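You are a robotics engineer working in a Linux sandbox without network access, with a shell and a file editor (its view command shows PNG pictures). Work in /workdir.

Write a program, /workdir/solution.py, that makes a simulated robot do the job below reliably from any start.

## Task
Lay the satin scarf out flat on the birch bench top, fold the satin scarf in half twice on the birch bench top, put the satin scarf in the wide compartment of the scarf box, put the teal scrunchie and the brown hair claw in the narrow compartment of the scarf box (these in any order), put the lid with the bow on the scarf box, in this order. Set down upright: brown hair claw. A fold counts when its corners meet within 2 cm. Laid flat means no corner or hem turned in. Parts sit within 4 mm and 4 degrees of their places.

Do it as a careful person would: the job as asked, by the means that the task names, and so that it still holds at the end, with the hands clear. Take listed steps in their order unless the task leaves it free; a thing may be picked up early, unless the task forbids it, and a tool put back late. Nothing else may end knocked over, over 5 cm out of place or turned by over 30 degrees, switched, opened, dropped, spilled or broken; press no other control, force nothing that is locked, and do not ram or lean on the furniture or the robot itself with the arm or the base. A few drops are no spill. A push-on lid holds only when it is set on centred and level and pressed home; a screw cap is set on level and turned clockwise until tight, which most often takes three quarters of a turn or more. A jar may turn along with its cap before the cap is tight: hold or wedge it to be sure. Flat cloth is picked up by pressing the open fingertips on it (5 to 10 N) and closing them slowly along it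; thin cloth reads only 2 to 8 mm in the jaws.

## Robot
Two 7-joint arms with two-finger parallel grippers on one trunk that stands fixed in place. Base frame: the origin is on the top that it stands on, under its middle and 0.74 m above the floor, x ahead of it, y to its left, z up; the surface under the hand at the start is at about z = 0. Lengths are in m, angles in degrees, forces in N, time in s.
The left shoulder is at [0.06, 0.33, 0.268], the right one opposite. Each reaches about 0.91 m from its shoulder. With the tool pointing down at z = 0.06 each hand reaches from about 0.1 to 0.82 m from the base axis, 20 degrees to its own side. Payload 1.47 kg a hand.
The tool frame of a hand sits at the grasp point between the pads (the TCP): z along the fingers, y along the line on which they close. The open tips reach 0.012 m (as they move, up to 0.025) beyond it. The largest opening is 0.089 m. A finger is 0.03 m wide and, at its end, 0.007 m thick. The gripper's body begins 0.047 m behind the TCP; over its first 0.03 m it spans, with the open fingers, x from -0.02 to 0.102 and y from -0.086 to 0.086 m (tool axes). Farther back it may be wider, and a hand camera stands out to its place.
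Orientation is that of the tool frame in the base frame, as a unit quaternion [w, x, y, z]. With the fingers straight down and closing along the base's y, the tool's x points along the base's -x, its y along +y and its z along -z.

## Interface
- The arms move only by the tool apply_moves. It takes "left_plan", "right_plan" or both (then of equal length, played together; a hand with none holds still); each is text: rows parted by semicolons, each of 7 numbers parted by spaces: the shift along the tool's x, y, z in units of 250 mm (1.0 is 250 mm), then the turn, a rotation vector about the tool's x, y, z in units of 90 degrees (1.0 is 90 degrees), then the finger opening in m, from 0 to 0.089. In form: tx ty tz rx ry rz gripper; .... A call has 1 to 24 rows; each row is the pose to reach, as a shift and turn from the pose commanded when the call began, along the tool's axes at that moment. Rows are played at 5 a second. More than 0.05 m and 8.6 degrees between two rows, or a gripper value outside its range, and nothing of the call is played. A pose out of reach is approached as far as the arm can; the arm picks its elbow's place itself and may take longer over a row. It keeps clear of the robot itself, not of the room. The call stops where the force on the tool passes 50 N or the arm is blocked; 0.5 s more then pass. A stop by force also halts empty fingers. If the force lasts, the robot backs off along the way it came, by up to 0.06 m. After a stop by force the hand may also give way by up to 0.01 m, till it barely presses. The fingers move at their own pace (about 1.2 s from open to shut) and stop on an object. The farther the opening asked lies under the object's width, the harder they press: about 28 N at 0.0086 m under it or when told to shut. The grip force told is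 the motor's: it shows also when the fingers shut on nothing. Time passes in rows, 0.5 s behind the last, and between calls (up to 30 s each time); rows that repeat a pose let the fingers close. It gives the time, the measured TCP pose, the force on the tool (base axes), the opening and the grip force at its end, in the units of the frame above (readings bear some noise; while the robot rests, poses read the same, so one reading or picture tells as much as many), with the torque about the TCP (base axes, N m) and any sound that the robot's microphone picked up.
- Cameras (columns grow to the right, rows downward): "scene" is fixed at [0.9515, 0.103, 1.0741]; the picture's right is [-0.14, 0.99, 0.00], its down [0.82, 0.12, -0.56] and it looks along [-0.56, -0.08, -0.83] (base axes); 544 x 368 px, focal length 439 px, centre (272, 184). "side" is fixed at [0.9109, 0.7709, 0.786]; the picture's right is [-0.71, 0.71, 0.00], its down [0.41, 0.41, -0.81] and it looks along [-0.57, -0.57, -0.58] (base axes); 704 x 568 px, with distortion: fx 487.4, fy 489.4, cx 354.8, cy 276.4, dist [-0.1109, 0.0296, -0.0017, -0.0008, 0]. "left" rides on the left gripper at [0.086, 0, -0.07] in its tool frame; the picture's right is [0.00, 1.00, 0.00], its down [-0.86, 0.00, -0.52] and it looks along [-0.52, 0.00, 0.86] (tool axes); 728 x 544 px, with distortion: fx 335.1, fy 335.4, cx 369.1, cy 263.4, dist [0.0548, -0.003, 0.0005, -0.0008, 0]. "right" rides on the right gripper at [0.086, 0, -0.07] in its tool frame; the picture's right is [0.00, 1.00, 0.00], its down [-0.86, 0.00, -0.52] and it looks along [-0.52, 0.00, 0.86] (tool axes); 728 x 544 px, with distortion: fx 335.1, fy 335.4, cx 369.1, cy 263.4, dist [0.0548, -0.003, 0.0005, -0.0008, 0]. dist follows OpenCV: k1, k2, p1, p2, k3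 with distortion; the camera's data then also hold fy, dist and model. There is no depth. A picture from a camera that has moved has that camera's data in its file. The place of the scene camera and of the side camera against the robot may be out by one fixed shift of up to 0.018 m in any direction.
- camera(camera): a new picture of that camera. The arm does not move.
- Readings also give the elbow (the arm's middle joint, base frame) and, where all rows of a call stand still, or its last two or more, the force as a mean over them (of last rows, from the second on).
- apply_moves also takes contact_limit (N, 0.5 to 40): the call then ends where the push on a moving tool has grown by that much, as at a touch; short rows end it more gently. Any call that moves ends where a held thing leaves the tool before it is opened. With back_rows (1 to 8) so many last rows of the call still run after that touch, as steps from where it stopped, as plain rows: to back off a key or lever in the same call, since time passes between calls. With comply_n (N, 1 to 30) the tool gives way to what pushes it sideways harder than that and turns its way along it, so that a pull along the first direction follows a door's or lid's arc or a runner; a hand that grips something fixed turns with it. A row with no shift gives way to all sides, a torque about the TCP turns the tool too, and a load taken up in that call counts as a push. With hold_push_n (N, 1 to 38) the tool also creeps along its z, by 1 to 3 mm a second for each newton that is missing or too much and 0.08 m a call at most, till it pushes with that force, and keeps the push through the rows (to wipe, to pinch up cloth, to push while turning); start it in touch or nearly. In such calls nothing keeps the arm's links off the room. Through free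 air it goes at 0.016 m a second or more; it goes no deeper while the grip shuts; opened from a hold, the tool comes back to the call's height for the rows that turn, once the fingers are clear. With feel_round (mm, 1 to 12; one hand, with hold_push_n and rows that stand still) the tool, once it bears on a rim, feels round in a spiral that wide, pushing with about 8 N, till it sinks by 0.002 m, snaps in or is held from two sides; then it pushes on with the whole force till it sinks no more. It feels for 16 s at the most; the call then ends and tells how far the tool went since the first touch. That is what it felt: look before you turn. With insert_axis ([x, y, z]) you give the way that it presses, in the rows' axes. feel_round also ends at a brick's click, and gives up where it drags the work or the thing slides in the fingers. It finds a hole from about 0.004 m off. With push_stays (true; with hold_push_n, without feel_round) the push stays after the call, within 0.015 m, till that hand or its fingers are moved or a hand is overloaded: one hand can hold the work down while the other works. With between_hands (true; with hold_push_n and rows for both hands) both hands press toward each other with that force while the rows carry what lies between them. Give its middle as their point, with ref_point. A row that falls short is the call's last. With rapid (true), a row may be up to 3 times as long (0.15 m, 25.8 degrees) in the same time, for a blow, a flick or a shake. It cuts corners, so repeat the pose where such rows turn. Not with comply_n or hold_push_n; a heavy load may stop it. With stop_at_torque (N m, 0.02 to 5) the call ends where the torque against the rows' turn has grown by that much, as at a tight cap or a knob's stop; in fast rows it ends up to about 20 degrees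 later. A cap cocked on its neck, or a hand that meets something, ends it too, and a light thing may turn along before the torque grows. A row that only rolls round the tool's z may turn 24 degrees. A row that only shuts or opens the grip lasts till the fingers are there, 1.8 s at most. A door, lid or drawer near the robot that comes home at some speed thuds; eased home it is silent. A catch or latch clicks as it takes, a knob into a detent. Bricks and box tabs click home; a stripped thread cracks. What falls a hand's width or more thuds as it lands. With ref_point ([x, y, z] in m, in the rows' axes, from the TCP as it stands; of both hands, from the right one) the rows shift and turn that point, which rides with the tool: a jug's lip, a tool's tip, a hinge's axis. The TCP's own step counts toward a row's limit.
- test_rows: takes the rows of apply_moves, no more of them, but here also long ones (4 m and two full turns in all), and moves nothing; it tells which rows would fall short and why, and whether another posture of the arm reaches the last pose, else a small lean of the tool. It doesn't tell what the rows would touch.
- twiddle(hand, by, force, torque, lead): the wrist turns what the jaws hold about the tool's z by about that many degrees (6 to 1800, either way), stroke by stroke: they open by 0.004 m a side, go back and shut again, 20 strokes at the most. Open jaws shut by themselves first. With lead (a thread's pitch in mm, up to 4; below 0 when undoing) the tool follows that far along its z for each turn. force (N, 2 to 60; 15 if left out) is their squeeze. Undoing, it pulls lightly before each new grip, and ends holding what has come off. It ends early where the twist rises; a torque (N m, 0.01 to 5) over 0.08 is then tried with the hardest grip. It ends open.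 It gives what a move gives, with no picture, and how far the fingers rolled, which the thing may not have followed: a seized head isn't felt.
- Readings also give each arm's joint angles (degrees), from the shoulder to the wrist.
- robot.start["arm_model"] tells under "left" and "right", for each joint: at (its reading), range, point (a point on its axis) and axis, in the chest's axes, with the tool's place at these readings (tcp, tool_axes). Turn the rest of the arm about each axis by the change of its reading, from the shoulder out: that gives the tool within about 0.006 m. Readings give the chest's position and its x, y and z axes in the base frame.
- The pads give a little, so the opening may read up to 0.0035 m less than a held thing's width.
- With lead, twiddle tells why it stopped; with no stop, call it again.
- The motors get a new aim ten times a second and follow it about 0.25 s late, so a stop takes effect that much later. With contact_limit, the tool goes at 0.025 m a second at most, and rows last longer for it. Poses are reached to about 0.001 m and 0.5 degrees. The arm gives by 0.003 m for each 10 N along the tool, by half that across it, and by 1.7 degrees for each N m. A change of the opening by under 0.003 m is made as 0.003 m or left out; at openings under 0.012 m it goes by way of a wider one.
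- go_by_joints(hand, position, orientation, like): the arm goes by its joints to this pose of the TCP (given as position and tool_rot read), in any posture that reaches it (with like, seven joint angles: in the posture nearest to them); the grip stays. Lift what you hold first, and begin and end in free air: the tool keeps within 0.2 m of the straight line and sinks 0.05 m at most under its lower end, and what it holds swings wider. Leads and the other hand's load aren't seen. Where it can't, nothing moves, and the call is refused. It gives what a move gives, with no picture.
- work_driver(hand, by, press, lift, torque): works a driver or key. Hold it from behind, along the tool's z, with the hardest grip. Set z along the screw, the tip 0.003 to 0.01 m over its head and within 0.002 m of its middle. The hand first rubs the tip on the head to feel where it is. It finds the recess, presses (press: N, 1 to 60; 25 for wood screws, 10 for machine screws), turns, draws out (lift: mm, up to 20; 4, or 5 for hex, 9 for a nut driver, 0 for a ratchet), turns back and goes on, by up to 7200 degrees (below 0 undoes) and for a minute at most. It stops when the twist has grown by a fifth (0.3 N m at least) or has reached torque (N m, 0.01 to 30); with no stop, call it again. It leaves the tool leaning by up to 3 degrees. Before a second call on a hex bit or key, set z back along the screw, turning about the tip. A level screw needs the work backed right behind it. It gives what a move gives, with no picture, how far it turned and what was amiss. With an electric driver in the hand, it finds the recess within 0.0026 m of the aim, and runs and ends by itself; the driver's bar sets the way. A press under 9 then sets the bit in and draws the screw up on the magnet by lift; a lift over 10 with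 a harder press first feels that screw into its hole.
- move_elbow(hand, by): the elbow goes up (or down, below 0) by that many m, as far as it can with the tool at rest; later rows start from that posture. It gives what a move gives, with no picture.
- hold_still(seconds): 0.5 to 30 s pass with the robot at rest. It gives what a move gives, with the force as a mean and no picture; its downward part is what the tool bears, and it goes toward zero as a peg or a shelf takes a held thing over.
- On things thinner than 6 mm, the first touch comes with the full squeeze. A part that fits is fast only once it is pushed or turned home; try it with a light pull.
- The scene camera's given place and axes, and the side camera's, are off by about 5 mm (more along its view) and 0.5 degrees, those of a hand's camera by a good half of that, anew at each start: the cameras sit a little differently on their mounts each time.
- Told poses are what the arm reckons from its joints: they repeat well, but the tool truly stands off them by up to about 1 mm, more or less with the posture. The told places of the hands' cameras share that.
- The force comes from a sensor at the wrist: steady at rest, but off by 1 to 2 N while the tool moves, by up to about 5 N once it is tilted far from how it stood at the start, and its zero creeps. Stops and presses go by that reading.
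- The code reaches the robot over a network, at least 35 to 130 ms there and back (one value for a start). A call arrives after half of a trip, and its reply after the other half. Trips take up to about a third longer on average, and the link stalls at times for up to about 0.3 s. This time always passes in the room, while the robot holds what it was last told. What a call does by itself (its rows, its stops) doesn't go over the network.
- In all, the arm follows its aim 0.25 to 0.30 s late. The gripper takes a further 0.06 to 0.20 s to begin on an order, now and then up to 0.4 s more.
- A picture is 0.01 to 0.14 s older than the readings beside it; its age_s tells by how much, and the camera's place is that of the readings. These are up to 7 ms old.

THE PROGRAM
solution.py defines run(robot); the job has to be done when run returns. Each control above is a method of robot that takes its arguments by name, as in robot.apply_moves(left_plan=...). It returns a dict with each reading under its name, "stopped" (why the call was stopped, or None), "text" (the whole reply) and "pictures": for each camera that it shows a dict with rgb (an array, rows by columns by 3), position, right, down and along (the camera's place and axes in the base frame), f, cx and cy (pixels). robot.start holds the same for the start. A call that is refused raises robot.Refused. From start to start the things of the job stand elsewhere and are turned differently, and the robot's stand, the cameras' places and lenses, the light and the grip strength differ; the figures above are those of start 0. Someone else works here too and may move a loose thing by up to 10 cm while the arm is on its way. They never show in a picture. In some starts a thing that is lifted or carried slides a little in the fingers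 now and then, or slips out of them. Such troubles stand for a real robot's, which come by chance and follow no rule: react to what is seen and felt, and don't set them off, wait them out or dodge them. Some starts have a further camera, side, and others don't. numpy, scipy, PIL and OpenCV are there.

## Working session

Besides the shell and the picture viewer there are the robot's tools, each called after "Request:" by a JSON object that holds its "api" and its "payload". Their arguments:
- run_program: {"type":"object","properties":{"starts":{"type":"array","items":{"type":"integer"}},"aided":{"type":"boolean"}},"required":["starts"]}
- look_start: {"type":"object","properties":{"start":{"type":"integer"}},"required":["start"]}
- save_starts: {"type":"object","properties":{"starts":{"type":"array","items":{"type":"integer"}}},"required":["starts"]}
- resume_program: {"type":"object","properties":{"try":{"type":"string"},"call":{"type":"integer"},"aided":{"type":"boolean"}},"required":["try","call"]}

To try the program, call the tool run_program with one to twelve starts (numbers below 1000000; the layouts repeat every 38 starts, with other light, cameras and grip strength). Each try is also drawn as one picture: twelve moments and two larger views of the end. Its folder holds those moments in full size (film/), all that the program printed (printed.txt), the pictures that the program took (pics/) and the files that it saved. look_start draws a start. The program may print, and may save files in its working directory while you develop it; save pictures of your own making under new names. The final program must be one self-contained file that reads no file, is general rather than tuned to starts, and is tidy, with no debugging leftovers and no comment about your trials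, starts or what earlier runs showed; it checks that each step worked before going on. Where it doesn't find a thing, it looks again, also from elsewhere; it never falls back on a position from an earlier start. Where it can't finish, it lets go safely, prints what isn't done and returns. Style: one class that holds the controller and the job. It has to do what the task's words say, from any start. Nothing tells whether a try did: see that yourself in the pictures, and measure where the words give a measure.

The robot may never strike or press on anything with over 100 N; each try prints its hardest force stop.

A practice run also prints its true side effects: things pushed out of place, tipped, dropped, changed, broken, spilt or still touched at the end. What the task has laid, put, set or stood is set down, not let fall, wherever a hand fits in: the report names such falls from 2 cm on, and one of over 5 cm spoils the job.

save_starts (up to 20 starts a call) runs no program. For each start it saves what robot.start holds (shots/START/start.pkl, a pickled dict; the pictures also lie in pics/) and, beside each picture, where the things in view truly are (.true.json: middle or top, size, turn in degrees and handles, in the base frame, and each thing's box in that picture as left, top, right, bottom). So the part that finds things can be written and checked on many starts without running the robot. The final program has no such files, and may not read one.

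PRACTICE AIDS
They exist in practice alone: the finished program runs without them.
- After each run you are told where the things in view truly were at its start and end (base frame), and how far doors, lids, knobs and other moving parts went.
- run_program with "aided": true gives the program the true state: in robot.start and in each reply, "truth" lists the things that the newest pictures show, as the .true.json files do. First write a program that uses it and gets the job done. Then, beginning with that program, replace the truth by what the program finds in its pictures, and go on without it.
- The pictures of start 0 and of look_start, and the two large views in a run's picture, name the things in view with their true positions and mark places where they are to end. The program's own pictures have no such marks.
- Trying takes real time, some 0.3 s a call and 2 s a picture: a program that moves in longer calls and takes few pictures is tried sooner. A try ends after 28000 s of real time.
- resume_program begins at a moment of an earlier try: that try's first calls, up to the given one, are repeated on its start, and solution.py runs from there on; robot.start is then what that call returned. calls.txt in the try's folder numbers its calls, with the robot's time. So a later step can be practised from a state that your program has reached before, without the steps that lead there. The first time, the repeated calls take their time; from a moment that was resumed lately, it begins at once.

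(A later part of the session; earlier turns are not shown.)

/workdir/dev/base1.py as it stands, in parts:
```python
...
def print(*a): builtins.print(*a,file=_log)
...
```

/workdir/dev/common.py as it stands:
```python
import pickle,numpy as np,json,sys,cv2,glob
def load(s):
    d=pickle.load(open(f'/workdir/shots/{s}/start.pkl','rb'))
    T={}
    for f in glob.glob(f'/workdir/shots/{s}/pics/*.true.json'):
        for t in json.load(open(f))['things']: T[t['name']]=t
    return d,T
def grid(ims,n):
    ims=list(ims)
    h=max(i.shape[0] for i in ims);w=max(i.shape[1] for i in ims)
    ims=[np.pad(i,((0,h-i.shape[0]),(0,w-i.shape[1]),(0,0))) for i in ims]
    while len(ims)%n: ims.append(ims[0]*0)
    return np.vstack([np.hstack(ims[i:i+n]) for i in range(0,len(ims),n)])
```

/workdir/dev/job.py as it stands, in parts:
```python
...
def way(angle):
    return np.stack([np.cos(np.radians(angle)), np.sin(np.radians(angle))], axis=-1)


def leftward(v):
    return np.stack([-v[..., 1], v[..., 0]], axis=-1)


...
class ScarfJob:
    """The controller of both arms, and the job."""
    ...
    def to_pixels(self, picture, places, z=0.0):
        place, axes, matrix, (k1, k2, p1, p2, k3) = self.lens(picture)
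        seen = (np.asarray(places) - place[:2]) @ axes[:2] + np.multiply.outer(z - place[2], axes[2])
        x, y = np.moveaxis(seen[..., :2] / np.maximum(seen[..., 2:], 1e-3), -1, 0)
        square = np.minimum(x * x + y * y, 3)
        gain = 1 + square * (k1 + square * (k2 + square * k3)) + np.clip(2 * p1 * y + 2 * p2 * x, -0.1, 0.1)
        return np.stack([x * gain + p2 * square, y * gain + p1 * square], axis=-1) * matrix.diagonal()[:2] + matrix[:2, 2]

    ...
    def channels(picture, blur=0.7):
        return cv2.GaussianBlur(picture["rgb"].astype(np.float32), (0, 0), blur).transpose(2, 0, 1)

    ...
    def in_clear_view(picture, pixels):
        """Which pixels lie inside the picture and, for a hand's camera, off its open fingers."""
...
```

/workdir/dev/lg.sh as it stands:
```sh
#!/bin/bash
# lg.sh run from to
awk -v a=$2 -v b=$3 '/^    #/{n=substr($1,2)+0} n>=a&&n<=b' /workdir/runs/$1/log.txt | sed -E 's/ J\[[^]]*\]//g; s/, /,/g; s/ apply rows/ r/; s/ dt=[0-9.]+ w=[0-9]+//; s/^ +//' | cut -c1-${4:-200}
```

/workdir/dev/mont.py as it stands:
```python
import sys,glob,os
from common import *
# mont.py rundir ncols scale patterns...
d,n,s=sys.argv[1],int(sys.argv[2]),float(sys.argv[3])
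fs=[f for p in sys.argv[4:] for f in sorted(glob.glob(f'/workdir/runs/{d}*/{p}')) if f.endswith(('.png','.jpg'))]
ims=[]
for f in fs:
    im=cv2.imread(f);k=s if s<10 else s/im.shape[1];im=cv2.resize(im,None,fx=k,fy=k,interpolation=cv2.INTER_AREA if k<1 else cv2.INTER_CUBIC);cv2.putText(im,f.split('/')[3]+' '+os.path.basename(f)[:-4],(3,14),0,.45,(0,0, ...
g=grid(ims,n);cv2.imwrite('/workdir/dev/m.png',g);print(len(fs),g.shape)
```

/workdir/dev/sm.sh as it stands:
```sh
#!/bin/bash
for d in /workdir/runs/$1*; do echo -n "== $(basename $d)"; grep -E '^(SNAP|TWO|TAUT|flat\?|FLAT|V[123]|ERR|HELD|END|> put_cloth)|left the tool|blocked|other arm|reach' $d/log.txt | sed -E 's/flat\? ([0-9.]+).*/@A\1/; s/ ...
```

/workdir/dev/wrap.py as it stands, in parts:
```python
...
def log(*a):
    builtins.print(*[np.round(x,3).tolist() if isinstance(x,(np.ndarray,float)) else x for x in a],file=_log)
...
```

View /workdir/dev/m.png

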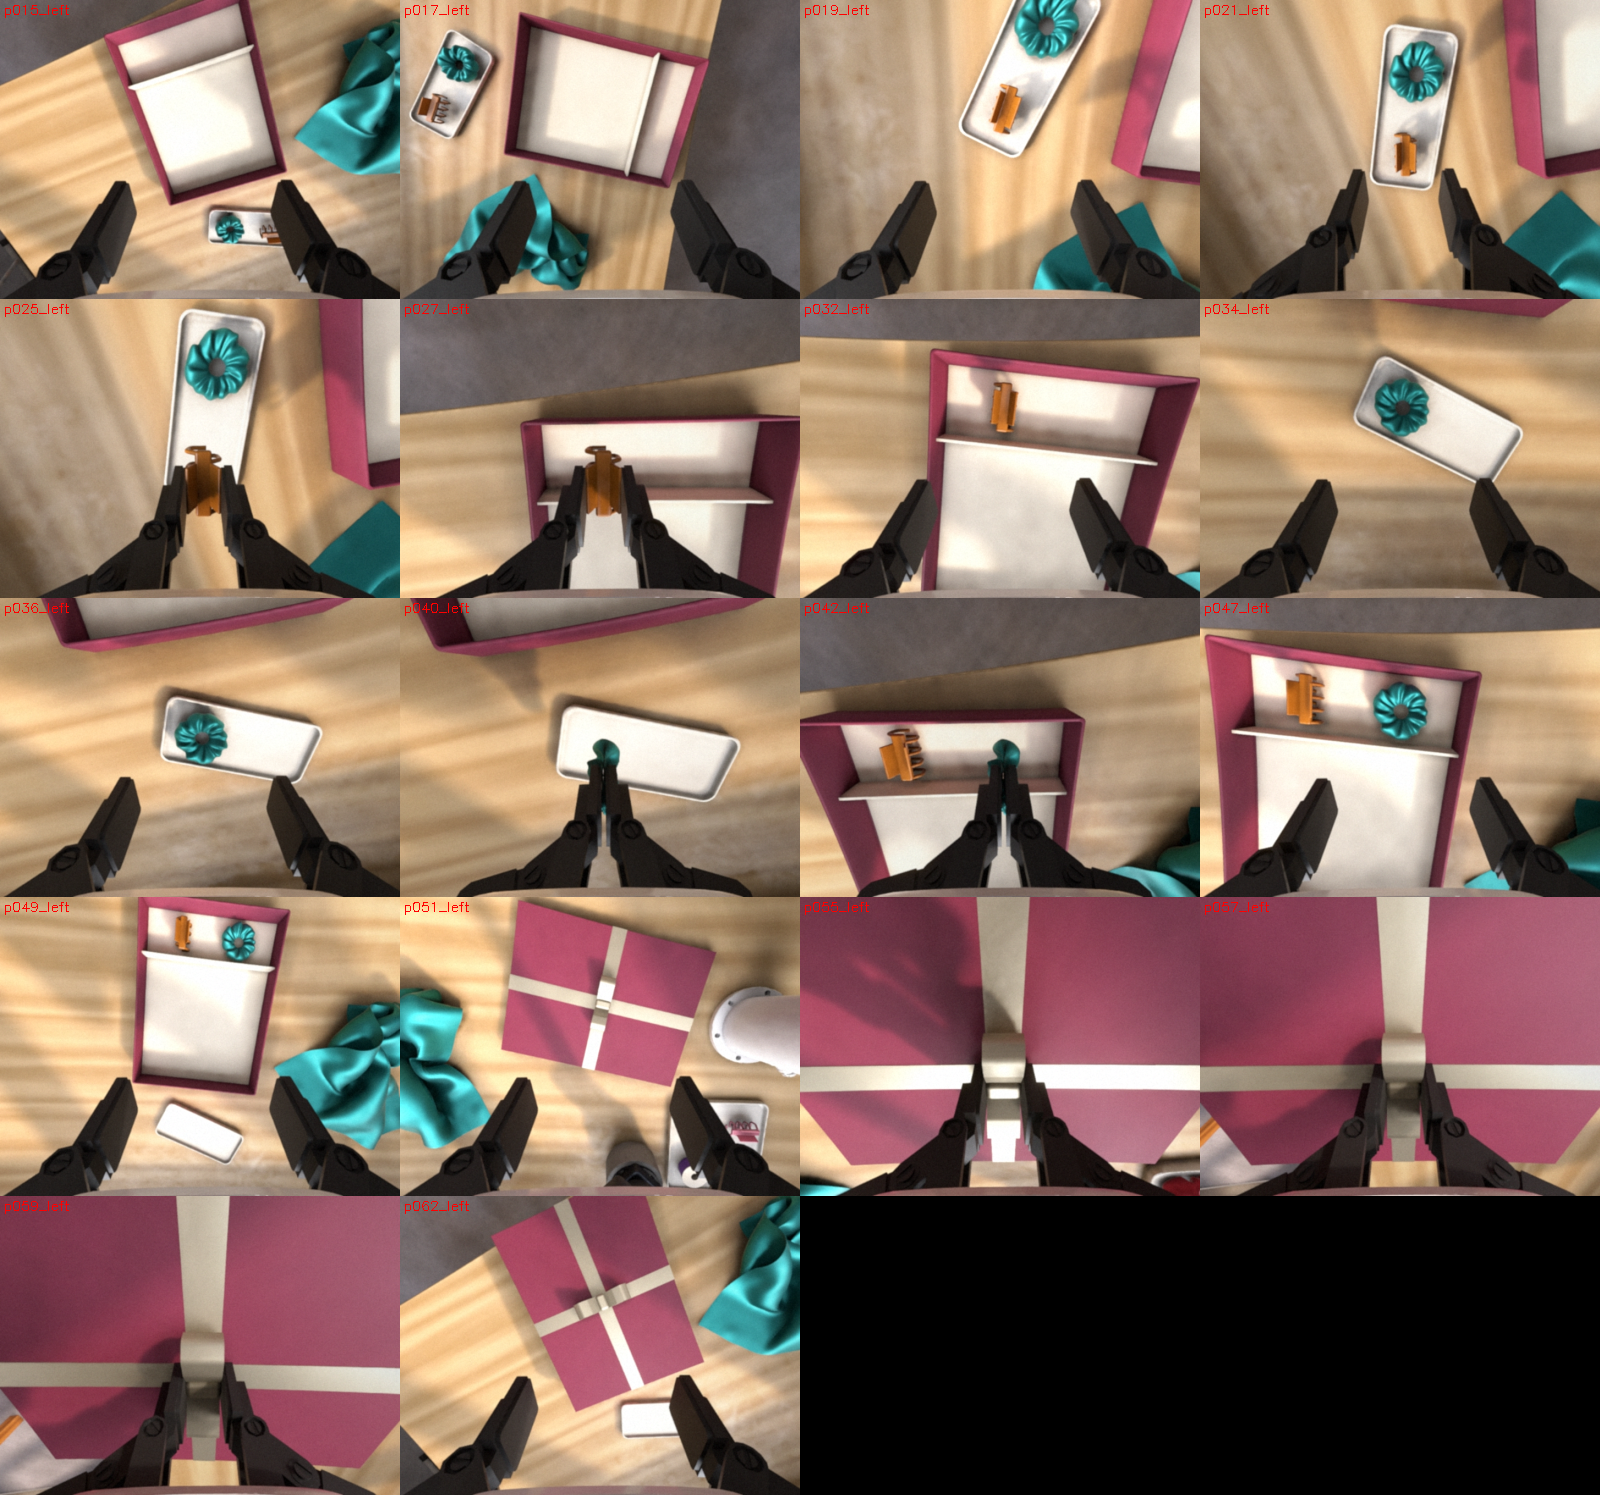

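```bash
cd /workdir/dev; head -24 ../runs/018_start26/log.txt | cut -c1-420; grep -l "hardest press" ../runs/0*/log.txt; ./lg.sh 018_start26 57 63 260 | grep -v -e ^pic -e hardest
```

```text
    #1 apply rows 10 {'rapid': True} t=4 dt=3.5 w=4 |l [0.328, 0.375, 0.482] F[-0.3, -0.1, -0.4] gap 0.0888/0.0 J[4, -54, -7, 124, -5, 82, 16] |r [0.344, -0.366, 0.475] F[-0.1, -0.2, 0.0] gap 0.0888/0.0 J[114, 59, -162, 123, 37, 95, -26]
   ! 1 the left forearm leant on something, up to 61 N / hardest press of base, trunk or arm so far: 51 N / stops so far: 1 / stopped in row 10 (left hand): the arm was blocked (forearm on something outside); the commanded pose is now the measured one
    #2 apply rows 5 {'rapid': True} t=5 dt=1.6 w=2 |l [0.404, 0.491, 0.195] F[-0.2, 0.7, -0.1] gap 0.0888/0.1 J[11, -18, -34, 137, -12, 58, -15] |r [0.405, -0.489, 0.196] F[0.3, 0.1, 0.3] gap 0.0888/0.1 J[100, 23, -129, 137, 21, 60, -42]
   ! 2 hardest press of base, trunk or arm so far: 51 N / stops so far: 1
    #3 apply rows 5 {'rapid': True} t=7 dt=1.6 w=3 |l [0.35, 0.391, 0.408] F[-0.9, -1.7, -0.2] gap 0.0888/0.1 J[9, -52, -12, 133, -11, 76, 0] |r [0.35, -0.388, 0.416] F[-0.7, 2.3, 2.0] gap 0.0888/0.2 J[117, 58, -159, 130, 33, 88, -45]
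   ! 3 the left forearm leant on something, up to 43 N / hardest press of base, trunk or arm so far: 51 N / stops so far: 2 / stopped in row 5 (left hand): the arm was blocked (forearm on something outside); the commanded pose is now the measured one
    #4 apply rows 4 {'rapid': True} t=8 dt=1.5 w=2 |l [0.403, 0.491, 0.197] F[0.1, 0.1, 0.3] gap 0.0888/0.0 J[12, -18, -35, 137, -12, 58, -14] |r [0.402, -0.491, 0.19] F[0.2, 0.0, 0.1] gap 0.0888/0.1 J[99, 23, -128, 137, 21, 60, -43]
   ! 4 the left forearm leant on something, up to 22 N / hardest press of base, trunk or arm so far: 51 N / stops so far: 2
    #5 apply rows 5 {'rapid': True} t=11 dt=2.4 w=2 |l [0.353, 0.397, 0.406] F[-0.3, -0.1, -0.3] gap 0.0888/0.0 J[5, -51, -12, 133, -8, 75, -2] |r [0.352, -0.395, 0.401] F[0.3, -0.2, 0.0] gap 0.0888/0.1 J[116, 57, -157, 132, 33, 87, -45]
   ! 5 the left forearm leant on something, up to 67 N / hardest press of base, trunk or arm so far: 65 N / stops so far: 3 / stopped in row 5 (left hand): the arm was blocked (forearm on something outside); the commanded pose is now the measured one
    #6 apply rows 4 {'rapid': True} t=12 dt=1.3 w=2 |l [0.404, 0.491, 0.196] F[0.2, 0.2, -0.2] gap 0.0888/0.1 J[7, -17, -30, 137, -10, 58, -16] |r [0.405, -0.489, 0.195] F[-0.5, 0.1, 0.0] gap 0.0888/0.1 J[98, 24, -128, 136, 22, 61, -43]
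   ! 6 hardest press of base, trunk or arm so far: 65 N / stops so far: 3
    #7 apply rows 5 {'rapid': True} t=14 dt=1.8 w=2 |l [0.32, 0.359, 0.496] F[-0.6, 0.0, -0.3] gap 0.0888/0.1 J[6, -57, -5, 124, -6, 82, 1] |r [0.318, -0.358, 0.495] F[0.1, -0.2, -0.2] gap 0.0888/0.1 J[118, 62, -166, 122, 35, 96, -42]
   ! 7 the left forearm leant on something, up to 36 N / hardest press of base, trunk or arm so far: 65 N / stops so far: 3
  pic 8 left [[0.415, 0.035, 0.0], [0.522, 0.048, 0.0], [0.525, 0.218, 0.004], [0.255, 0.118, 0.0]] 0.35 0.077
TAG 8 sl
  pic 9 right [[0.415, 0.035, 0.0], [0.522, 0.048, 0.0], [0.525, 0.218, 0.004], [0.255, 0.118, 0.0]] 0.35 0.077
TAG 9 sr
    #10 apply rows 5 {'rapid': True} t=15 dt=1.1 w=1 |l [0.322, 0.362, 0.49] F[-0.5, 0.1, -0.4] gap 0.0888/0.0 J[6, -57, -6, 125, -6, 82, 1] |r [0.323, -0.352, 0.495] F[-0.2, 0.3, 0.1] gap 0.0888/0.0 J[118, 62, -166, 122, 36, 97, -43]
   ! 10 the left forearm leant on something, up to 43 N / hardest press of base, trunk or arm so far: 65 N / stops so far: 4 / stopped in row 2 (left hand): the arm was blocked; the commanded pose is now the measured one
    #11 apply rows 5 {'rapid': True} t=16 dt=1.5 w=2 |l [0.405, 0.491, 0.197] F[-0.3, 0.2, 0.4] gap 0.0888/0.1 J[8, -17, -31, 137, -10, 57, -16] |r [0.402, -0.491, 0.197] F[0.3, -0.4, 0.6] gap 0.0888/0.1 J[98, 25, -127, 137, 22, 61, -44]
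   ! 11 the left forearm leant on something, up to 7 N / hardest press of base, trunk or arm so far: 65 N / stops so far: 4
    #12 apply rows 7 {'rapid': True} t=18 dt=2.0 w=3 |l [0.405, 0.491, 0.197] F[-0.1, -0.2, 0.2] gap 0.0888/0.0 J[7, -18, -31, 138, -10, 57, -16] |r [0.36, -0.115, 0.498] F[0.3, -0.1, 0.4] gap 0.0888/0.2 J[139, 48, -150, 110, 51, 100, -62]
   ! 12 hardest press of base, trunk or arm so far: 65 N / stops so far: 4
../runs/018_start26/log.txt
#58 r 9 {'contact_limit': 5} t=80 |l [0.706,0.226,0.078] F[-0.4,0.2,1.1] gap 0.0244/27.1
TAG 59 lid down
#60 r 1  t=81 |l [0.705,0.228,0.078] F[0.0,0.2,0.0] gap 0.0496/0.0
#61 r 6 {'rapid': True} t=83 |l [0.687,0.288,0.244] F[-0.3,0.4,0.2] gap 0.0877/0.0 |r [0.404,-0.49,0.196] F[0.1,0.0,0.0] gap 0.0888/0.1
TAG 62 done {'name': 'scarf box lid','centre': [0.705,0.227,0.056],'size': [0.225,0.299,0.042],'yaw': 38.0,'tilt': 3,'foot_top_z': [0.028,0.084]} {'name': 'scarf box','centre': [0.703,0.23,0.021],'size': [0.216,0.29,0.042],'yaw': 38.0,'tilt': 0,'foot_top_z': [
END t=83 wall=279
```

```bash
cd /workdir/dev; python3 - <<'E'
from common import *
for s in range(38):
    d,T=load(s)
    print(s,np.round(d['left_position'],2),np.int32(d['left_joint angles']),np.round(d['left_elbow'],2),'|',np.round(d['right_position'],2),np.int32(d['right_joint angles']),np.round(d['chest position'],3), np.round(d['arm_model']['left']['point'][0],3))
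E
```

```text
0 [0.41 0.49 0.29] [-62 -21  31 125  11  73 144] [0.05 0.26 0.56] | [0.46 0.   0.26] [  26    9   14  100   -2   70 -138] [ 0.    -0.     0.268] [0.06 0.33 0.  ]
1 [0.43 0.48 0.24] [-73 -22  45 129  16  67 143] [0.07 0.25 0.55] | [0.46 0.03 0.28] [  32   11    9   94   -2   74 -137] [-0.    -0.     0.268] [0.06 0.33 0.  ]
2 [0.42 0.5  0.27] [-71 -19  40 125  13  70 142] [0.07 0.26 0.56] | [0.46 0.02 0.28] [  33   10    8   94   -1   75 -137] [-0.    -0.     0.268] [0.06 0.33 0.  ]
3 [0.4  0.45 0.3 ] [-32 -22  11 127   4  74 156] [0.01 0.29 0.56] | [0.46 0.07 0.27] [  41   17    4   88   -1   74 -133] [ 0.    -0.     0.268] [0.06 0.33 0.  ]
4 [0.44 0.46 0.26] [-71 -20  46 125  15  69 147] [0.07 0.26 0.56] | [0.46 0.05 0.24] [  40   15    4   94   -1   70 -135] [-0.    -0.     0.268] [0.06 0.33 0.  ]
5 [0.36 0.48 0.32] [-47 -28  16 126   7  81 145] [0.01 0.25 0.55] | [0.39 0.06 0.28] [  43    6    7  100    0   73 -129] [-0.    -0.     0.268] [0.06 0.33 0.  ]
6 [0.4  0.47 0.28] [-54 -23  28 129  11  72 147] [0.04 0.25 0.56] | [0.46 0.01 0.28] [  29   10   12   95   -2   74 -138] [0.    0.    0.268] [0.06 0.33 0.  ]
7 [0.19 0.71 0.26] [-70 -14   0 126   0  67 108] [0.05 0.31 0.57] | [0.46 0.02 0.26] [  32   10    9   98   -1   70 -138] [ 0.    -0.     0.268] [0.06 0.33 0.  ]
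8 [0.07 0.73 0.33] [-85 -15  -3 116   0  78  92] [0.06 0.3  0.56] | [0.46 0.06 0.26] [  40   16    4   90   -1   73 -134] [0.    0.    0.268] [0.06 0.33 0.  ]
9 [0.34 0.44 0.27] [-50 -39  22 141  14  76 143] [-0.02  0.2   0.53] | [0.54 0.01 0.26] [  18   25   22   80   -9   75 -138] [0.    0.    0.268] [0.06 0.33 0.  ]
10 [0.37 0.45 0.35] [-42 -28  15 122   7  85 150] [-0.    0.25  0.55] | [ 0.56 -0.46  0.25] [ 21  10 -38 103   6  68 160] [-0.     0.     0.268] [0.06 0.33 0.  ]
11 [0.39 0.51 0.3 ] [-65 -24  30 124  12  77 139] [0.05 0.25 0.55] | [0.39 0.03 0.33] [  43    2    4   98    0   79 -132] [0.    0.    0.268] [0.06 0.33 0.  ]
12 [0.34 0.42 0.34] [-53 -40  23 129  15  88 144] [-0.01  0.19  0.52] | [0.39 0.03 0.28] [  43    2    4  105    0   72 -132] [-0.    -0.     0.268] [0.06 0.33 0.  ]
13 [0.36 0.51 0.35] [-40 -24   7 120   3  83 146] [0.01 0.28 0.56] | [0.39 0.03 0.29] [  43    2    4  104    0   73 -132] [0.    0.    0.268] [0.06 0.33 0.  ]
14 [0.38 0.5  0.28] [-60 -25  27 129  11  74 141] [0.04 0.25 0.55] | [0.46 0.01 0.29] [  31    9    9   94   -1   76 -138] [0.    0.    0.268] [0.06 0.33 0.  ]
15 [0.28 0.43 0.3 ] [-45 -50  14 144  10  85 142] [-0.07  0.18  0.49] | [0.46 0.04 0.24] [  37   14    6   96   -1   69 -135] [-0.     0.     0.268] [0.06 0.33 0.  ]
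16 [0.38 0.52 0.35] [-59 -22  23 117   8  84 141] [0.04 0.26 0.56] | [0.46 0.02 0.27] [  35   11    6   95   -1   73 -137] [-0.     0.     0.268] [0.06 0.33 0.  ]
17 [0.4  0.53 0.33] [-52 -17  19 117   5  78 144] [0.05 0.29 0.56] | [0.46 0.03 0.33] [  34   11    8   86   -1   82 -137] [0.    0.    0.268] [0.06 0.33 0.  ]
18 [0.45 0.48 0.25] [-26 -10   5 124   1  66 157] [0.06 0.32 0.57] | [0.39 0.04 0.28] [  44    3    4  103    0   72 -131] [0.    0.    0.268] [0.06 0.33 0.  ]
19 [0.35 0.43 0.35] [-51 -37  22 126  13  88 146] [-0.01  0.21  0.53] | [0.46 0.01 0.32] [  30    9   10   90   -1   80 -138] [-0.     0.     0.268] [0.06 0.33 0.  ]
20 [0.4  0.42 0.34] [-31 -25  12 122   5  82 159] [-0.    0.28  0.55] | [0.39 0.06 0.33] [  42    5    7   94    0   80 -129] [0.    0.    0.268] [0.06 0.33 0.  ]
21 [0.39 0.51 0.29] [-58 -22  25 126  10  74 142] [0.04 0.26 0.56] | [0.46 0.07 0.28] [  41   17    5   85   -1   76 -133] [0.    0.    0.268] [0.06 0.33 0.  ]
22 [0.35 0.52 0.35] [-59 -26  20 120   9  84 138] [0.03 0.24 0.55] | [0.39 0.07 0.32] [  46    6    4   93    0   79 -129] [-0.     0.     0.268] [0.06 0.33 0.  ]
23 [0.34 0.49 0.35] [-58 -32  20 124  10  86 138] [0.02 0.22 0.54] | [0.39 0.03 0.34] [  41    2    6   96    0   81 -132] [-0.    -0.     0.268] [0.06 0.33 0.  ]
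24 [0.4  0.5  0.27] [-65 -22  34 128  13  71 142] [0.06 0.25 0.56] | [0.5  0.01 0.29] [  20   15   19   88   -5   76 -139] [-0.     0.     0.268] [0.06 0.33 0.  ]
25 [0.37 0.48 0.25] [-58 -28  28 136  13  69 141] [0.03 0.23 0.55] | [0.39 0.07 0.34] [  46    7    4   89    0   83 -129] [-0.    -0.     0.268] [0.06 0.33 0.  ]
26 [0.35 0.54 0.34] [-37 -23   2 120   0  82 143] [0.01 0.29 0.56] | [ 0.56 -0.46  0.27] [  49   63 -105   96   61  100  126] [ 0.    -0.     0.268] [0.06 0.33 0.  ]
27 [0.37 0.47 0.32] [-49 -29  19 127   9  81 146] [0.01 0.24 0.55] | [0.39 0.04 0.32] [  44    3    4   96    0   79 -131] [-0.     0.     0.268] [0.06 0.33 0.  ]
28 [0.34 0.41 0.34] [-43 -38  18 129  11  87 150] [-0.03  0.22  0.53] | [ 0.45 -0.43  0.28] [-60 -20  40 123  13  72 153] [ 0.    -0.     0.268] [0.06 0.33 0.  ]
29 [0.43 0.46 0.31] [-41 -18  19 119   5  77 155] [0.04 0.29 0.56] | [0.46 0.02 0.28] [  33   11    8   95   -1   73 -137] [-0.    -0.     0.268] [0.06 0.33 0.  ]
30 [0.42 0.51 0.35] [-41 -15  12 112   3  82 150] [0.05 0.3  0.56] | [0.46 0.02 0.33] [  30   10   11   87   -2   82 -137] [-0.     0.     0.268] [0.06 0.33 0.  ]
31 [0.07 0.73 0.35] [-86 -15  -1 112   0  82  91] [0.06 0.31 0.57] | [0.46 0.   0.28] [  29    8   10   97   -1   73 -139] [0.    0.    0.268] [0.06 0.33 0.  ]
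32 [0.41 0.49 0.29] [-68 -22  38 124  14  74 143] [0.06 0.25 0.55] | [0.39 0.05 0.31] [  42    4    6   98    0   77 -130] [-0.     0.     0.268] [0.06 0.33 0.  ]
33 [0.19 0.71 0.35] [-70 -15  -1 112   0  82 108] [0.05 0.31 0.56] | [0.39 0.07 0.34] [  46    7    4   89    0   83 -129] [-0.     0.     0.268] [0.06 0.33 0.  ]
34 [0.41 0.49 0.29] [-64 -21  33 125  12  73 144] [0.06 0.26 0.56] | [0.46 0.08 0.3 ] [  42   18    4   81   -1   79 -133] [-0.     0.     0.268] [0.06 0.33 0.  ]
35 [0.19 0.71 0.34] [-91 -15  17 114   4  80 104] [0.08 0.3  0.56] | [0.46 0.04 0.24] [  36   14    7   97   -1   69 -136] [-0.     0.     0.268] [0.06 0.33 0.  ]
36 [0.42 0.48 0.3 ] [-62 -20  33 122  11  75 147] [0.06 0.26 0.56] | [0.46 0.02 0.27] [  32   11    9   96   -1   72 -137] [-0.    -0.     0.268] [0.06 0.33 0.  ]
37 [0.35 0.54 0.35] [-52 -24  13 119   5  84 138] [0.02 0.26 0.56] | [0.49 0.02 0.29] [  27   15   13   88   -3   76 -138] [ 0.    -0.     0.268] [0.06 0.33 0.  ]
```

```bash
cd /workdir/dev; ./sm.sh 017 | grep -v '^ A' | cut -c1-150 | awk '/== 017_start(15|9|11|6)( |$)/{s=1;next} /==/{s=0} !s' | head -150; cat t4.py; python3 -c "
from common import *
d=load(0)[0];print(d['arm_model']['left']['range'],d['arm_model']['right']['range']);print(d.keys())"
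```

```text
== 017_start10
 V2 (.038,-.003,0,1) 
 V1 over .045 [.036,.999] 0 [-2.082,.0,.0] [-2.082,.0,.0] 
  flat [-341 3 -343 -2] [-173 -177 174 175] HELD 2.0/3 2.0/4 
  lift [-276 12 -286 2] [-167 -171 174 181] 
  end [-37 13 -58 1] [-167 -170 176 181] 
  free [-7 14 1 2] [-170 -170 179 182] ERR1 [.352,.003,.349,.022,.349,.352] sides [.168,.356,.175,.349] .495 
 V1 over 1.946 [-1.0,.005] 0 [89.736,.0,.0] [-9.264,.0,.0] 
  flat [-352 -353 -1 -4] [-65 -86 -86 -85] HELD 2.3/5 3.2/12 
  lift [-287 -287 7 4] [-62 -80 -87 -86] 
  end [-45 -44 5 5] [-58 -77 -91 -91] 
  free [0 -13 4 4] [-73 -87 -99 -98] ERR2 [.022,.001,.026,.019,.021,.027] sides [.169,.183,.18,.175] .262 
 V3 .435 
  before [-4 -12 8 8] [16 -1 -8 -7] HELD 2.9/11 ERR3 [.05,.007,.028,.036,.049,.024] 
  boxed [-5 -30 17 18] [12 -13 4 -3] END t=157 wall=1010 
== 017_start18
 V2 (.038,-.003,22,0) 
 V1 over 1.161 [.031,1.0] 22 [-1.786,.0,.0] [-1.786,.0,.0] 
  flat [-344 -1 -343 0] [-176 -171 175 172] HELD 2.4/3 2.0/4 
  lift [-280 5 -279 10] [-174 -175 172 169] 
  end [-42 5 -40 12] [-173 -175 170 168] REACH 
  free [-14 5 -12 12] [-175 -175 172 168] REACH ERR1 [.347,.019,.343,.025,.348,.344] sides [.178,.359,.172,.344] .521 
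 V1 over 1.733 [.999,-.04] 22 [87.697,.0,.0] [-92.303,.0,.0] 
  flat [-351 -346 -3 -3] [65 89 86 67] HELD 2.4/13 2.4/4 
  lift [-286 -286 -11 -11] [62 84 82 62] 
  end [-47 -47 -4 -3] [60 82 85 65] 
  free [0 -14 -4 -3] [61 82 85 65] REACH ERR2 [.011,.02,.012,.026,.025,.022] sides [.19,.175,.178,.169] .262 
 V3 .098 
  before [5 -9 1 2] [-12 9 12 -8] HELD 2.7/27 ERR3 [.005,.028,.022,.026,.029,.025] 
  boxed [2 -12 9 1] [-13 9 15 -12] END t=186 wall=1084 
== 017_start19
 V2 (.038,-.003,22,1) 
 V1 over 2.564 [1.0,.021] 22 [-88.776,.0,.0] [91.224,.0,.0] 
  flat [-344 1 -346 0] [-171 -171 171 171] HELD 1.9/8 1.9/21 
  lift [-278 6 -283 10] [-169 -171 171 170] 
  end [-41 4 -31 11] [-168 -171 170 170] 
  free [-12 5 -10 13] [-168 -171 177 170] ERR1 [.341,.024,.345,.02,.349,.339] sides [.177,.358,.168,.339] .499 
 V1 over 18.603 [.013,-1.0] 11.0 [.72,-17.999,-.226] [.72,8.999,.113] 
  flat [-348 -341 0 -3] [66 89 84 67] HELD 1.9/4 3.7/6 
  lift [-285 -339 3 1] [56 66 92 76] 
  end [-58 -143 4 4] [52 -34 97 80] 
  free [8 -102 -1 6] [63 -56 108 88] ERR2 [.193,.162,.027,.023,.05,.18] sides [.185,.189,.174,.169] .273 END t=134 wall=771 
== 017_start27
 V2 (.04,.004,0,0) 
 V1 over .177 [-.034,.999] 0 [1.958,.0,.0] [1.958,.0,.0] 
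  flat [-339 5 -343 -2] [-169 -175 171 173] HELD 2.0/5 2.0/28 
  lift [-278 7 -285 -2] [-173 -173 170 175] 
  end [-56 13 -61 -2] [-175 -172 175 174] 
  free [4 14 -3 0] [-176 -172 175 173] ERR1 [.011,.346,.003,.351,.349,.347] sides [.347,.168,.355,.17] .49 
 V1 over 1.848 [-.998,-.065] 0 [93.721,.0,.0] [-86.279,.0,.0] 
  flat [-350 -347 -1 0] [-76 -86 -83 -80] HELD 2.3/12 3.3/9 
  lift [-284 -283 3 4] [-72 -80 -84 -81] 
  end [-46 -45 6 8] [-71 -79 -89 -86] 
  free [2 -12 5 8] [-82 -92 -93 -90] ERR2 [.018,.018,.004,.015,.016,.02] sides [.172,.171,.176,.174] .249 
 V3 .407 
  before [0 -12 5 7] [8 -5 -3 0] HELD 2.6/12 ERR3 [.015,.023,.045,.027,.024,.042] 
  boxed [-2 -16 -2 20] [4 -2 -20 17] END t=200 wall=1144 
== 017_start28
 V2 (.04,.004,0,1) 
 V1 over 3.105 [.065,-.998] 0 [3.71,.0,.0] [3.71,.0,.0] 
  flat [-341 -3 -341 5] [-169 -176 170 175] HELD 2.0/4 2.0/3 
  lift [-282 -1 -279 5] [-172 -174 170 177] 
  end [-62 -2 -52 12] [-177 -172 174 177] 
  free [-7 -1 7 12] [-177 -173 172 177] ERR1 [.007,.349,.008,.35,.355,.344] sides [.354,.164,.352,.167] .487 
 V1 over 8.989 [-1.0,-.022] 0 [91.279,-.201,8.998] [-88.721,-.201,8.998] 
  flat [-350 -356 -6 -1] [77 81 84 78] HELD 2.4/28 3.6/28 
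  lift [-288 -288 -1 5] [73 78 97 91] 
  end [-46 -46 0 7] [72 77 101 96] 
  free [38 31 40 45] [71 74 93 88] ERR2 [.008,.02,.007,.022,.021,.023] sides [.161,.172,.176,.184] .264 
 V3 .369 
  before [1 -6 0 6] [-10 -8 12 7] HELD 2.7/4 ERR3 [.03,.021,.001,.05,.049,.022] 
  boxed [-4 -31 18 17] [-5 8 -1 -2] END t=128 wall=840 
== 017_start3
 V2 (.038,-.003,0,0) 
 V1 over 2.523 [-1.0,.027] 0 [-91.531,.0,.0] [88.469,.24,8.997] 
  flat [-343 4 -347 -2] [-170 -171 173 168] HELD 1.9/28 1.6/28 
  lift [-280 10 -278 -1] [-166 -166 171 173] 
  end [-41 25 -39 3] [-166 -156 168 174] 
  free [6 28 1 4] [-171 -158 173 177] ERR1 [.025,.336,.005,.344,.348,.333] sides [.177,.339,.17,.363] .503 
 V1 drape .953 [.047,-.999] [.0,1.0] 0 [2.673,.0,.0] [2.673,.0,.0] HELD 1.9/10 1.9/8 
  hang [38 14 42 21] [172 167 -177 -172] 
  half [-201 11 -199 10] [171 171 -175 -172] 
  end [-33 6 -31 1] [174 176 -174 -169] 
  free [-28 5 1 2] [176 176 -168 -169] ERR1 [.345,.001,.346,.033,.346,.345] sides [.168,.354,.168,.343] .491 END t=373 wall=2219 
== 017_start32
 V2 (.04,.004,22,0) 
 V1 over 2.948 [.999,-.053] 22 [-93.053,.0,.0] [86.947,.0,.0] 
  flat [-341 6 -350 -9] [-174 -170 171 171] HELD 1.9/5 1.9/28 
  lift [-279 16 -294 -12] [-173 -157 166 183] 
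  end [-36 22 -63 -6] [-173 -155 166 189] REACH 
  free [-3 24 0 -5] [-170 -154 181 187] REACH REACH ERR1 [.009,.351,.032,.342,.356,.336] sides [.359,.186,.339,.171] .512 
 V1 drape 1.699 [-1.0,.017] [1.0,.0] 0 [-9.982,.0,.0] [89.018,.0,.0] HELD 1.9/10 1.9/7 
  hang [46 20 39 15] [174 172 -176 -176] 
  half [-194 21 -202 13] [174 169 -177 -179] 
  end [-25 7 -32 1] [173 173 -176 -175] 
  free [2 8 -6 1] [172 173 -175 -175] ERR1 [.007,.347,.009,.348,.347,.348] sides [.366,.171,.35,.174] .514 
 V1 over 8.532 [-.015,-1.0] 11.0 [-.844,-17.998,.265] [-.844,8.999,-.133] 
  flat [-354 -355 -7 -7] [81 87 85 78] HELD 3.5/6 3.5/10 
  lift [-291 -302 -1 -1] [80 62 80 73] 
  end [-51 -73 0 1] [79 57 84 78] 
  free [-24 -27 0 3] [83 82 83 76] ERR2 [.008,.029,.01,.034,.026,.035] sides [.18,.183,.169,.178] .263 END t=483 wall=2641 
== 017_start35
 V2 (.04,.004,22,1) 
 V1 over 1.322 [.046,.999] 22 [-2.61,.0,.0] [-2.61,.0,.0] 
  flat [-340 0 -337 1] [-172 -170 168 174] HELD 1.9/28 1.9/4 
  lift [-281 2 -282 3] [-171 -172 173 173] 
  end [-56 2 -57 2] [-175 -172 177 173] 
  free [3 3 1 2] [-176 -174 177 174] ERR1 [.353,.002,.348,.003,.351,.35] sides [.17,.35,.172,.352] .496 
 V1 over 1.972 [.999,-.041] 22 [87.644,.0,.0] [-92.356,.0,.0] 
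  flat [-351 -348 0 2] [85 86 85 85] LOSTr HELD 1.1/8 .0/0 
  miss [-332 -338 8 10] [84 81 89 89] ERR2 [.348,.002,.347,.002,.346,.349] sides [.163,.349,.171,.35] .488 
 V1 over 2.075 [.999,-.037] 22 [87.863,.0,.0] [-92.137,.0,.0] 
  flat [-347 -348 -1 1] [83 82 85 85] HELD 3.2/28 1.9/3 
  lift [-287 -289 3 5] [79 76 91 92] 
  end [-59 -63 1 3] [81 74 93 94] 
  free [-3 -10 0 2] [84 80 93 94] ERR2 [.011,.002,.016,.009,.01,.018] sides [.181,.175,.17,.177] .253 
 V3 .123 
  before [0 -7 3 5] [-4 -7 5 6] HELD 2.7/28 ERR3 [.021,.005,.036,.018,.018,.038] 
  boxed [-4 -22 12 13] [4 8 -3 -8] END t=205 wall=1239 
from common import *
from job import *
class R: start=load(3)[0]
j=ScarfJob(R)
def cost(C,i,lean):
    A=C[[i,(i+1)%4]];B=C[[i-1,(i+2)%4]];u=unit((B-A).sum(0));e=unit(A[1]-A[0]);s0=.038;r=[]
    for hs in(HANDS,HANDS[::-1]):
        ch={}
        for h,a,b,v in zip(hs,A,B,(e,-e)):
            D=b-a-(2*s0+.003)*u;ch[h]=[(c,np.array([g+pose(t*D,z,0,t*t*lean*u) for t,z in((0,0),(.3,.088),(.5,.116),(.72,.092),(1,.006))])) for c,g in j.pinch_poses(a+s0*u+.019*v,u,.1)]
        r.append(j.easiest(ch)[0])
    return min(r),np.array([(A[0]+B[0])/2,(A[1]+B[1])/2,B[1],B[0]]),int(heading(u))
for W in((.41,-.06),(.41,-.16)):
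  for turn in(0,15,45,75):
    C=np.array(W)+.2475*way(turn+np.arange(45,360,90))
    for i in range(4):
        c1=[cost(C,i,l) for l in(0,20,35)];D=c1[0][1]
        print(W,c1[0][2],np.round([c[0] for c in c1],1),*[(cost(D,k,0)[2],np.round([cost(D,k,l)[0] for l in(0,20,35)],1).tolist()) for k in(1,3)])
[[-175.0, 175.0], [-116.0, 118.0], [-175.0, 175.0], [-3.0, 181.0], [-175.0, 175.0], [-95.0, 178.0], [-175.0, 175.0]] [[-175.0, 175.0], [-116.0, 118.0], [-175.0, 175.0], [-3.0, 181.0], [-175.0, 175.0], [-95.0, 178.0], [-175.0, 175.0]]
dict_keys(['stopped', 'text', 'time_s', 'left_position', 'left_tool_rot', 'left_wrist_force', 'left_torque', 'left_finger_gap', 'left_finger_force', 'left_joint angles', 'left_elbow', 'right_position', 'right_tool_rot', 'right_wrist_force', 'right_torque', 'right_finger_gap', 'right_finger_force', 'right_joint angles', 'right_elbow', 'chest position', 'chest axes', 'pictures', 'arm_model'])
```

```bash
cd /workdir/dev; cat >> common.py <<'E'
def tagged(run):
    out=[]
    for l in open(f'/workdir/runs/{run}/log.txt'):
        if l.startswith('TAG'):
            w=l.split('{')[0].split();f=glob.glob(f'/workdir/runs/{run}/p{int(w[1]):03d}_*.pkl')[0];out.append((' '.join(w[2:]),pic(f)))
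    return out
def pic(f):
    p=pickle.load(open(f,'rb'));p['rgb']=cv2.imread(f[:-3]+'png')[...,::-1].copy();p['file']=f;return p
S18=(0,7,8,14,16,17,21,23,24,26,27,86)
E
cat > t5.py <<'E'
from common import *
from job import *
class R: start=load(3)[0]
j=ScarfJob(R)
def col(p,pts,z):
    px=j.to_pixels(p,np.array(pts),z);px=px[j.in_clear_view(p,px)].astype(int);c=j.channels(p)[:,px[:,1],px[:,0]]+8
    if not len(px): return '-'
    f=lambda v:'%.2f..%.2f'%tuple(np.percentile(v,[2,98]))
    return f(np.log(c[0]/c[1]))+' '+f(np.log(c[2]/c[1]))+' G%d..%d'%tuple(np.percentile(c[1],[2,98]))
rng=np.random.default_rng(0)
for s in S18:
    P=tagged('018_start%d'%s);T=P[0][1]['truth']
    def rect(t,a,b,c,d,key='centre'):
        u=way(t['yaw']);return np.array(t[key][:2])+rng.uniform(a,b,(400,1))*u+rng.uniform(c,d,(400,1))*leftward(u)
    p=P[0][1];q=P[1][1]
    print(s,'bench',col(p,rng.uniform((.2,.5),(.55,.6),(400,2)),0),'| R',col(P[2][1],rng.uniform((.1,-.05),(.15,.1),(400,2)),0),'| floor',col(q,rng.uniform((.68,-.3),(.72,-.1),(400,2)),0),'| lid',col(q,rect(T['scarf box lid'],.02,.1,.02,.14),.016))
    print('     cream',col(p,rect(T['scarf box'],-.07,.07,-.11,.11),.004),'| claw',col(P[5][1],rect(T['brown hair claw'],-.015,.015,-.005,.005),.022),'| dish',col(P[5][1],rect(T['small dish'],-.005,.005,-.025,.025),.004))
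E
python3 t5.py | sed 's/0\./\./g'
```

```text
0 bench .06...14 -.18..-.12 G186..234 | R .09...13 -.19..-.13 G168..210 | floor -.03..-.01 .07...09 G175..191 | lid .49...55 .27...31 G92..103
     cream -.01...01 .0...03 G227..262 | claw .26...49 -.86..-.19 G77..142 | dish -.03..-.01 .04...06 G231..251
7 bench .12...16 -.26..-.18 G149..184 | R .12...19 -.23..-.15 G112..161 | floor .07...11 -.04...01 G106..118 | lid .64...79 .25...32 G69..83
     cream -.01...08 -.09...00 G157..259 | claw .41...52 -.75..-.40 G47..80 | dish -.0...02 .0...02 G144..164
8 bench .12...17 -.27..-.17 G136..165 | R .09...17 -.25..-.18 G189..227 | floor .01...05 .01...05 G96..105 | lid .62...74 .29...35 G62..75
     cream .01...05 -.04..-.01 G159..220 | claw .35...52 -.75..-.28 G46..74 | dish -.01...01 .01...03 G143..171
14 bench .16...26 -.34..-.22 G105..180 | R .08...14 -.23..-.15 G153..213 | floor .05...06 -.03..-.01 G124..143 | lid .52...55 .25...28 G9..96
     cream .02...07 -.06..-.03 G195..258 | claw .37...53 -.77..-.31 G69..109 | dish .01...04 -.0...01 G234..255
16 bench -.0...15 -.24..-.09 G224..262 | R .12...17 -.23..-.18 G13..167 | floor .03...04 .03...05 G14..156 | lid .58...63 .25...29 G74..80
     cream -.03...00 -.02...00 G242..262 | claw .32...52 -.92..-.28 G72..120 | dish .02...04 .0...02 G19..211
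17 bench .06...15 -.33..-.17 G64..154 | R .1...17 -.28..-.17 G122..179 | floor .06...09 -.05..-.02 G103..116 | lid .56...61 .21...23 G99..102
     cream -.06...01 -.09...00 G199..261 | claw .38...57 -1.09..-.63 G48..134 | dish -.05..-.03 -.04..-.00 G215..251
21 bench .13...21 -.27..-.18 G128..199 | R .13...17 -.22..-.15 G151..184 | floor .01...03 .07...09 G15..169 | lid .54...58 .27...30 G79..83
     cream -.0...05 -.01...00 G229..262 | claw .41...56 -.97..-.45 G7..115 | dish -.01...01 .03...05 G211..236
23 bench .13...19 -.27..-.19 G115..168 | R .11...63 -.19...29 G68..174 | floor .04...06 .0...03 G136..150 | lid -
     cream .01...06 -.06..-.01 G178..230 | claw .36...53 -1.04..-.40 G59..98 | dish -.02...02 -.0...02 G175..197
24 bench -.03...11 -.23...02 G141..200 | R -1.09...58 -.19...26 G72..216 | floor .03...05 -.02...02 G114..130 | lid .49...53 .21...24 G77..81
     cream -.06...01 -.02...02 G197..262 | claw .33...51 -1.03..-.42 G62..104 | dish -.09..-.07 .05...07 G182..215
26 bench .14...23 -.3..-.20 G75..194 | R .14...20 -.27..-.19 G126..199 | floor .09...12 -.05..-.01 G86..98 | lid .49...61 .14...22 G91..104
     cream -.0...09 -.07...00 G195..262 | claw .41...59 -.99..-.38 G66..139 | dish -.0...03 -.03...00 G229..262
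27 bench .11...24 -.35..-.21 G134..235 | R .06...10 -.12..-.07 G118..144 | floor .02...05 .05...09 G84..95 | lid .6...75 .36...42 G47..66
     cream -.0...17 -.08..-.00 G16..262 | claw .34...61 -1.04..-.27 G49..106 | dish .04...05 -.01...00 G148..180
86 bench .11...17 -.23..-.17 G167..202 | R .15...20 -.27..-.20 G17..212 | floor .02...04 .04...06 G19..207 | lid .62...68 .23...29 G83..92
     cream .01...04 -.03..-.01 G197..250 | claw .28...54 -.9..-.23 G76..141 | dish .01...02 .01...01 G212..243
```

```bash
cd /workdir/dev; cat > t6.py <<'E'
from common import *
import re
from scipy.spatial.transform import Rotation as R
M=load(0)[0]['arm_model']
def fk(h,J):
    m=M[h];P=np.array(m['point'],float);A=np.array(m['axis'],float)
    for i in range(7):
        r=R.from_rotvec(A[i]*np.radians(J[i]-m['at'][i]));P[i+1:]=P[i]+r.apply(P[i+1:]-P[i]) if i<6 else P[i+1:];A[i+1:]=r.apply(A[i+1:]) if i<6 else A[i+1:]
    return P+[0,0,.268],A
if __name__=='__main__':
  out=[]
  for f in [f for a in sys.argv[1:] for f in sorted(glob.glob('/workdir/runs/%s*/log.txt'%a))]:
    for l in open(f):
        m=re.match(r'\s+#(\d+).*?\|l (\[.*?\]).*?J(\[.*?\])',l)
        if m:
            J=eval(m[3]);P,A=fk('left',J);e=P[3]-[.06,.33,0];k=P[4]+A[4]*((P[3]-P[4])@A[4])-[.06,.33,0]
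            out.append((round((e[1]-e[0])/2**.5,3),round((k[1]-k[0])/2**.5,3),f.split('/')[3],m[1],m[2],J))
  out.sort(reverse=True);print(len(out),np.percentile([o[0] for o in out],[50,90,97,99]))
  for o in out[:60:2]:print(*o)
E
python3 t6.py 010 017 018
```

```text
2371 [-0.102   0.036   0.099   0.1435]
0.288 0.308 018_start27 16 [0.228, 0.317, 0.088] [29, -80, -68, 176, -48, 77, 100]
0.278 0.298 018_start27 15 [0.228, 0.318, 0.038] [31, -70, -84, 177, -62, 66, 99]
0.222 0.246 010_start87 151 [0.404, 0.491, 0.198] [-117, 62, 112, 133, -54, 86, 19]
0.197 0.216 017_start32 110 [0.404, 0.493, 0.195] [-123, 50, 112, 134, -47, 76, 13]
0.179 0.179 018_start23 16 [0.34, 0.424, 0.085] [42, -41, -67, 159, -50, 52, -41]
0.172 0.198 018_start26 7 [0.32, 0.359, 0.496] [6, -57, -5, 124, -6, 82, 1]
0.168 0.186 018_start26 33 [0.527, 0.471, 0.106] [79, -53, -97, 127, -50, 46, -33]
0.162 0.132 018_start16 27 [0.239, 0.284, 0.114] [52, -42, -44, 163, -22, 71, 31]
0.16 0.184 018_start26 1 [0.328, 0.375, 0.482] [4, -54, -7, 124, -5, 82, 16]
0.157 0.173 018_start26 5 [0.353, 0.397, 0.406] [5, -51, -12, 133, -8, 75, -2]
0.153 0.175 018_start23 1 [0.32, 0.36, 0.497] [0, -56, -3, 124, -1, 82, -3]
0.149 0.103 018_start7 12 [0.218, 0.288, 0.114] [24, -43, 5, 171, -8, 68, -31]
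0.142 0.162 018_start16 1 [0.32, 0.36, 0.497] [-4, -56, -2, 124, 1, 81, -6]
0.141 0.138 018_start23 15 [0.34, 0.424, 0.035] [53, -32, -83, 160, -56, 39, -38]
0.141 0.105 018_start16 31 [0.239, 0.284, 0.087] [53, -37, -47, 165, -22, 64, 30]
0.136 0.142 017_start35 120 [0.471, 0.326, 0.283] [-113, 39, 118, 126, -17, 67, -60]
0.133 0.154 010_start95 35 [0.164, 0.091, 0.446] [20, -41, 22, 111, 17, 108, -2]
0.131 0.152 017_start3 136 [0.173, 0.091, 0.446] [25, -39, 20, 111, 14, 106, 6]
0.129 0.15 017_start11 115 [0.174, 0.088, 0.447] [38, -36, 14, 110, 9, 104, 10]
0.128 0.075 018_start7 16 [0.219, 0.288, 0.088] [24, -38, 5, 173, -8, 61, -29]
0.127 0.084 018_start8 27 [0.228, 0.261, 0.113] [50, -35, -28, 163, -16, 70, 8]
0.126 0.076 018_start86 12 [0.191, 0.22, 0.113] [43, -35, -7, 166, 0, 68, 10]
0.125 0.146 010_start87 91 [0.166, 0.095, 0.446] [8, -45, 26, 110, 21, 111, -9]
0.117 0.121 017_start32 89 [0.404, 0.49, 0.196] [-143, 28, 124, 136, -25, 62, -3]
0.117 0.069 018_start86 10 [0.183, 0.168, 0.105] [26, -35, 39, 163, 11, 62, 139]
0.114 0.068 018_start27 27 [0.206, 0.225, 0.114] [101, -73, -66, 160, -46, 94, 52]
0.113 0.129 018_start7 1 [0.321, 0.36, 0.497] [-13, -56, 0, 124, 7, 82, -12]
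0.113 0.063 018_start7 27 [0.245, 0.215, 0.112] [33, -33, -1, 165, 0, 58, 2]
0.109 0.063 017_start19 8 [0.207, 0.083, 0.111] [4, -44, 58, 159, 44, 57, 63]
0.107 0.061 010_start95 8 [0.204, 0.082, 0.11] [2, -45, 60, 158, 46, 58, 64]
```

```bash
cd /workdir/dev; ls ../runs/018_start26/film | head -30; python3 mont.py 018_start26 2 700 'film/*00*' 'film/*01*' 'film/*02*'
```

```text
00_0s.png
01_5s.png
02_16s.png
03_23s.png
04_29s.png
05_35s.png
06_51s.png
07_58s.png
08_64s.png
09_69s.png
10_83s.png
11_83s.png
3 (876, 1400, 3)
```

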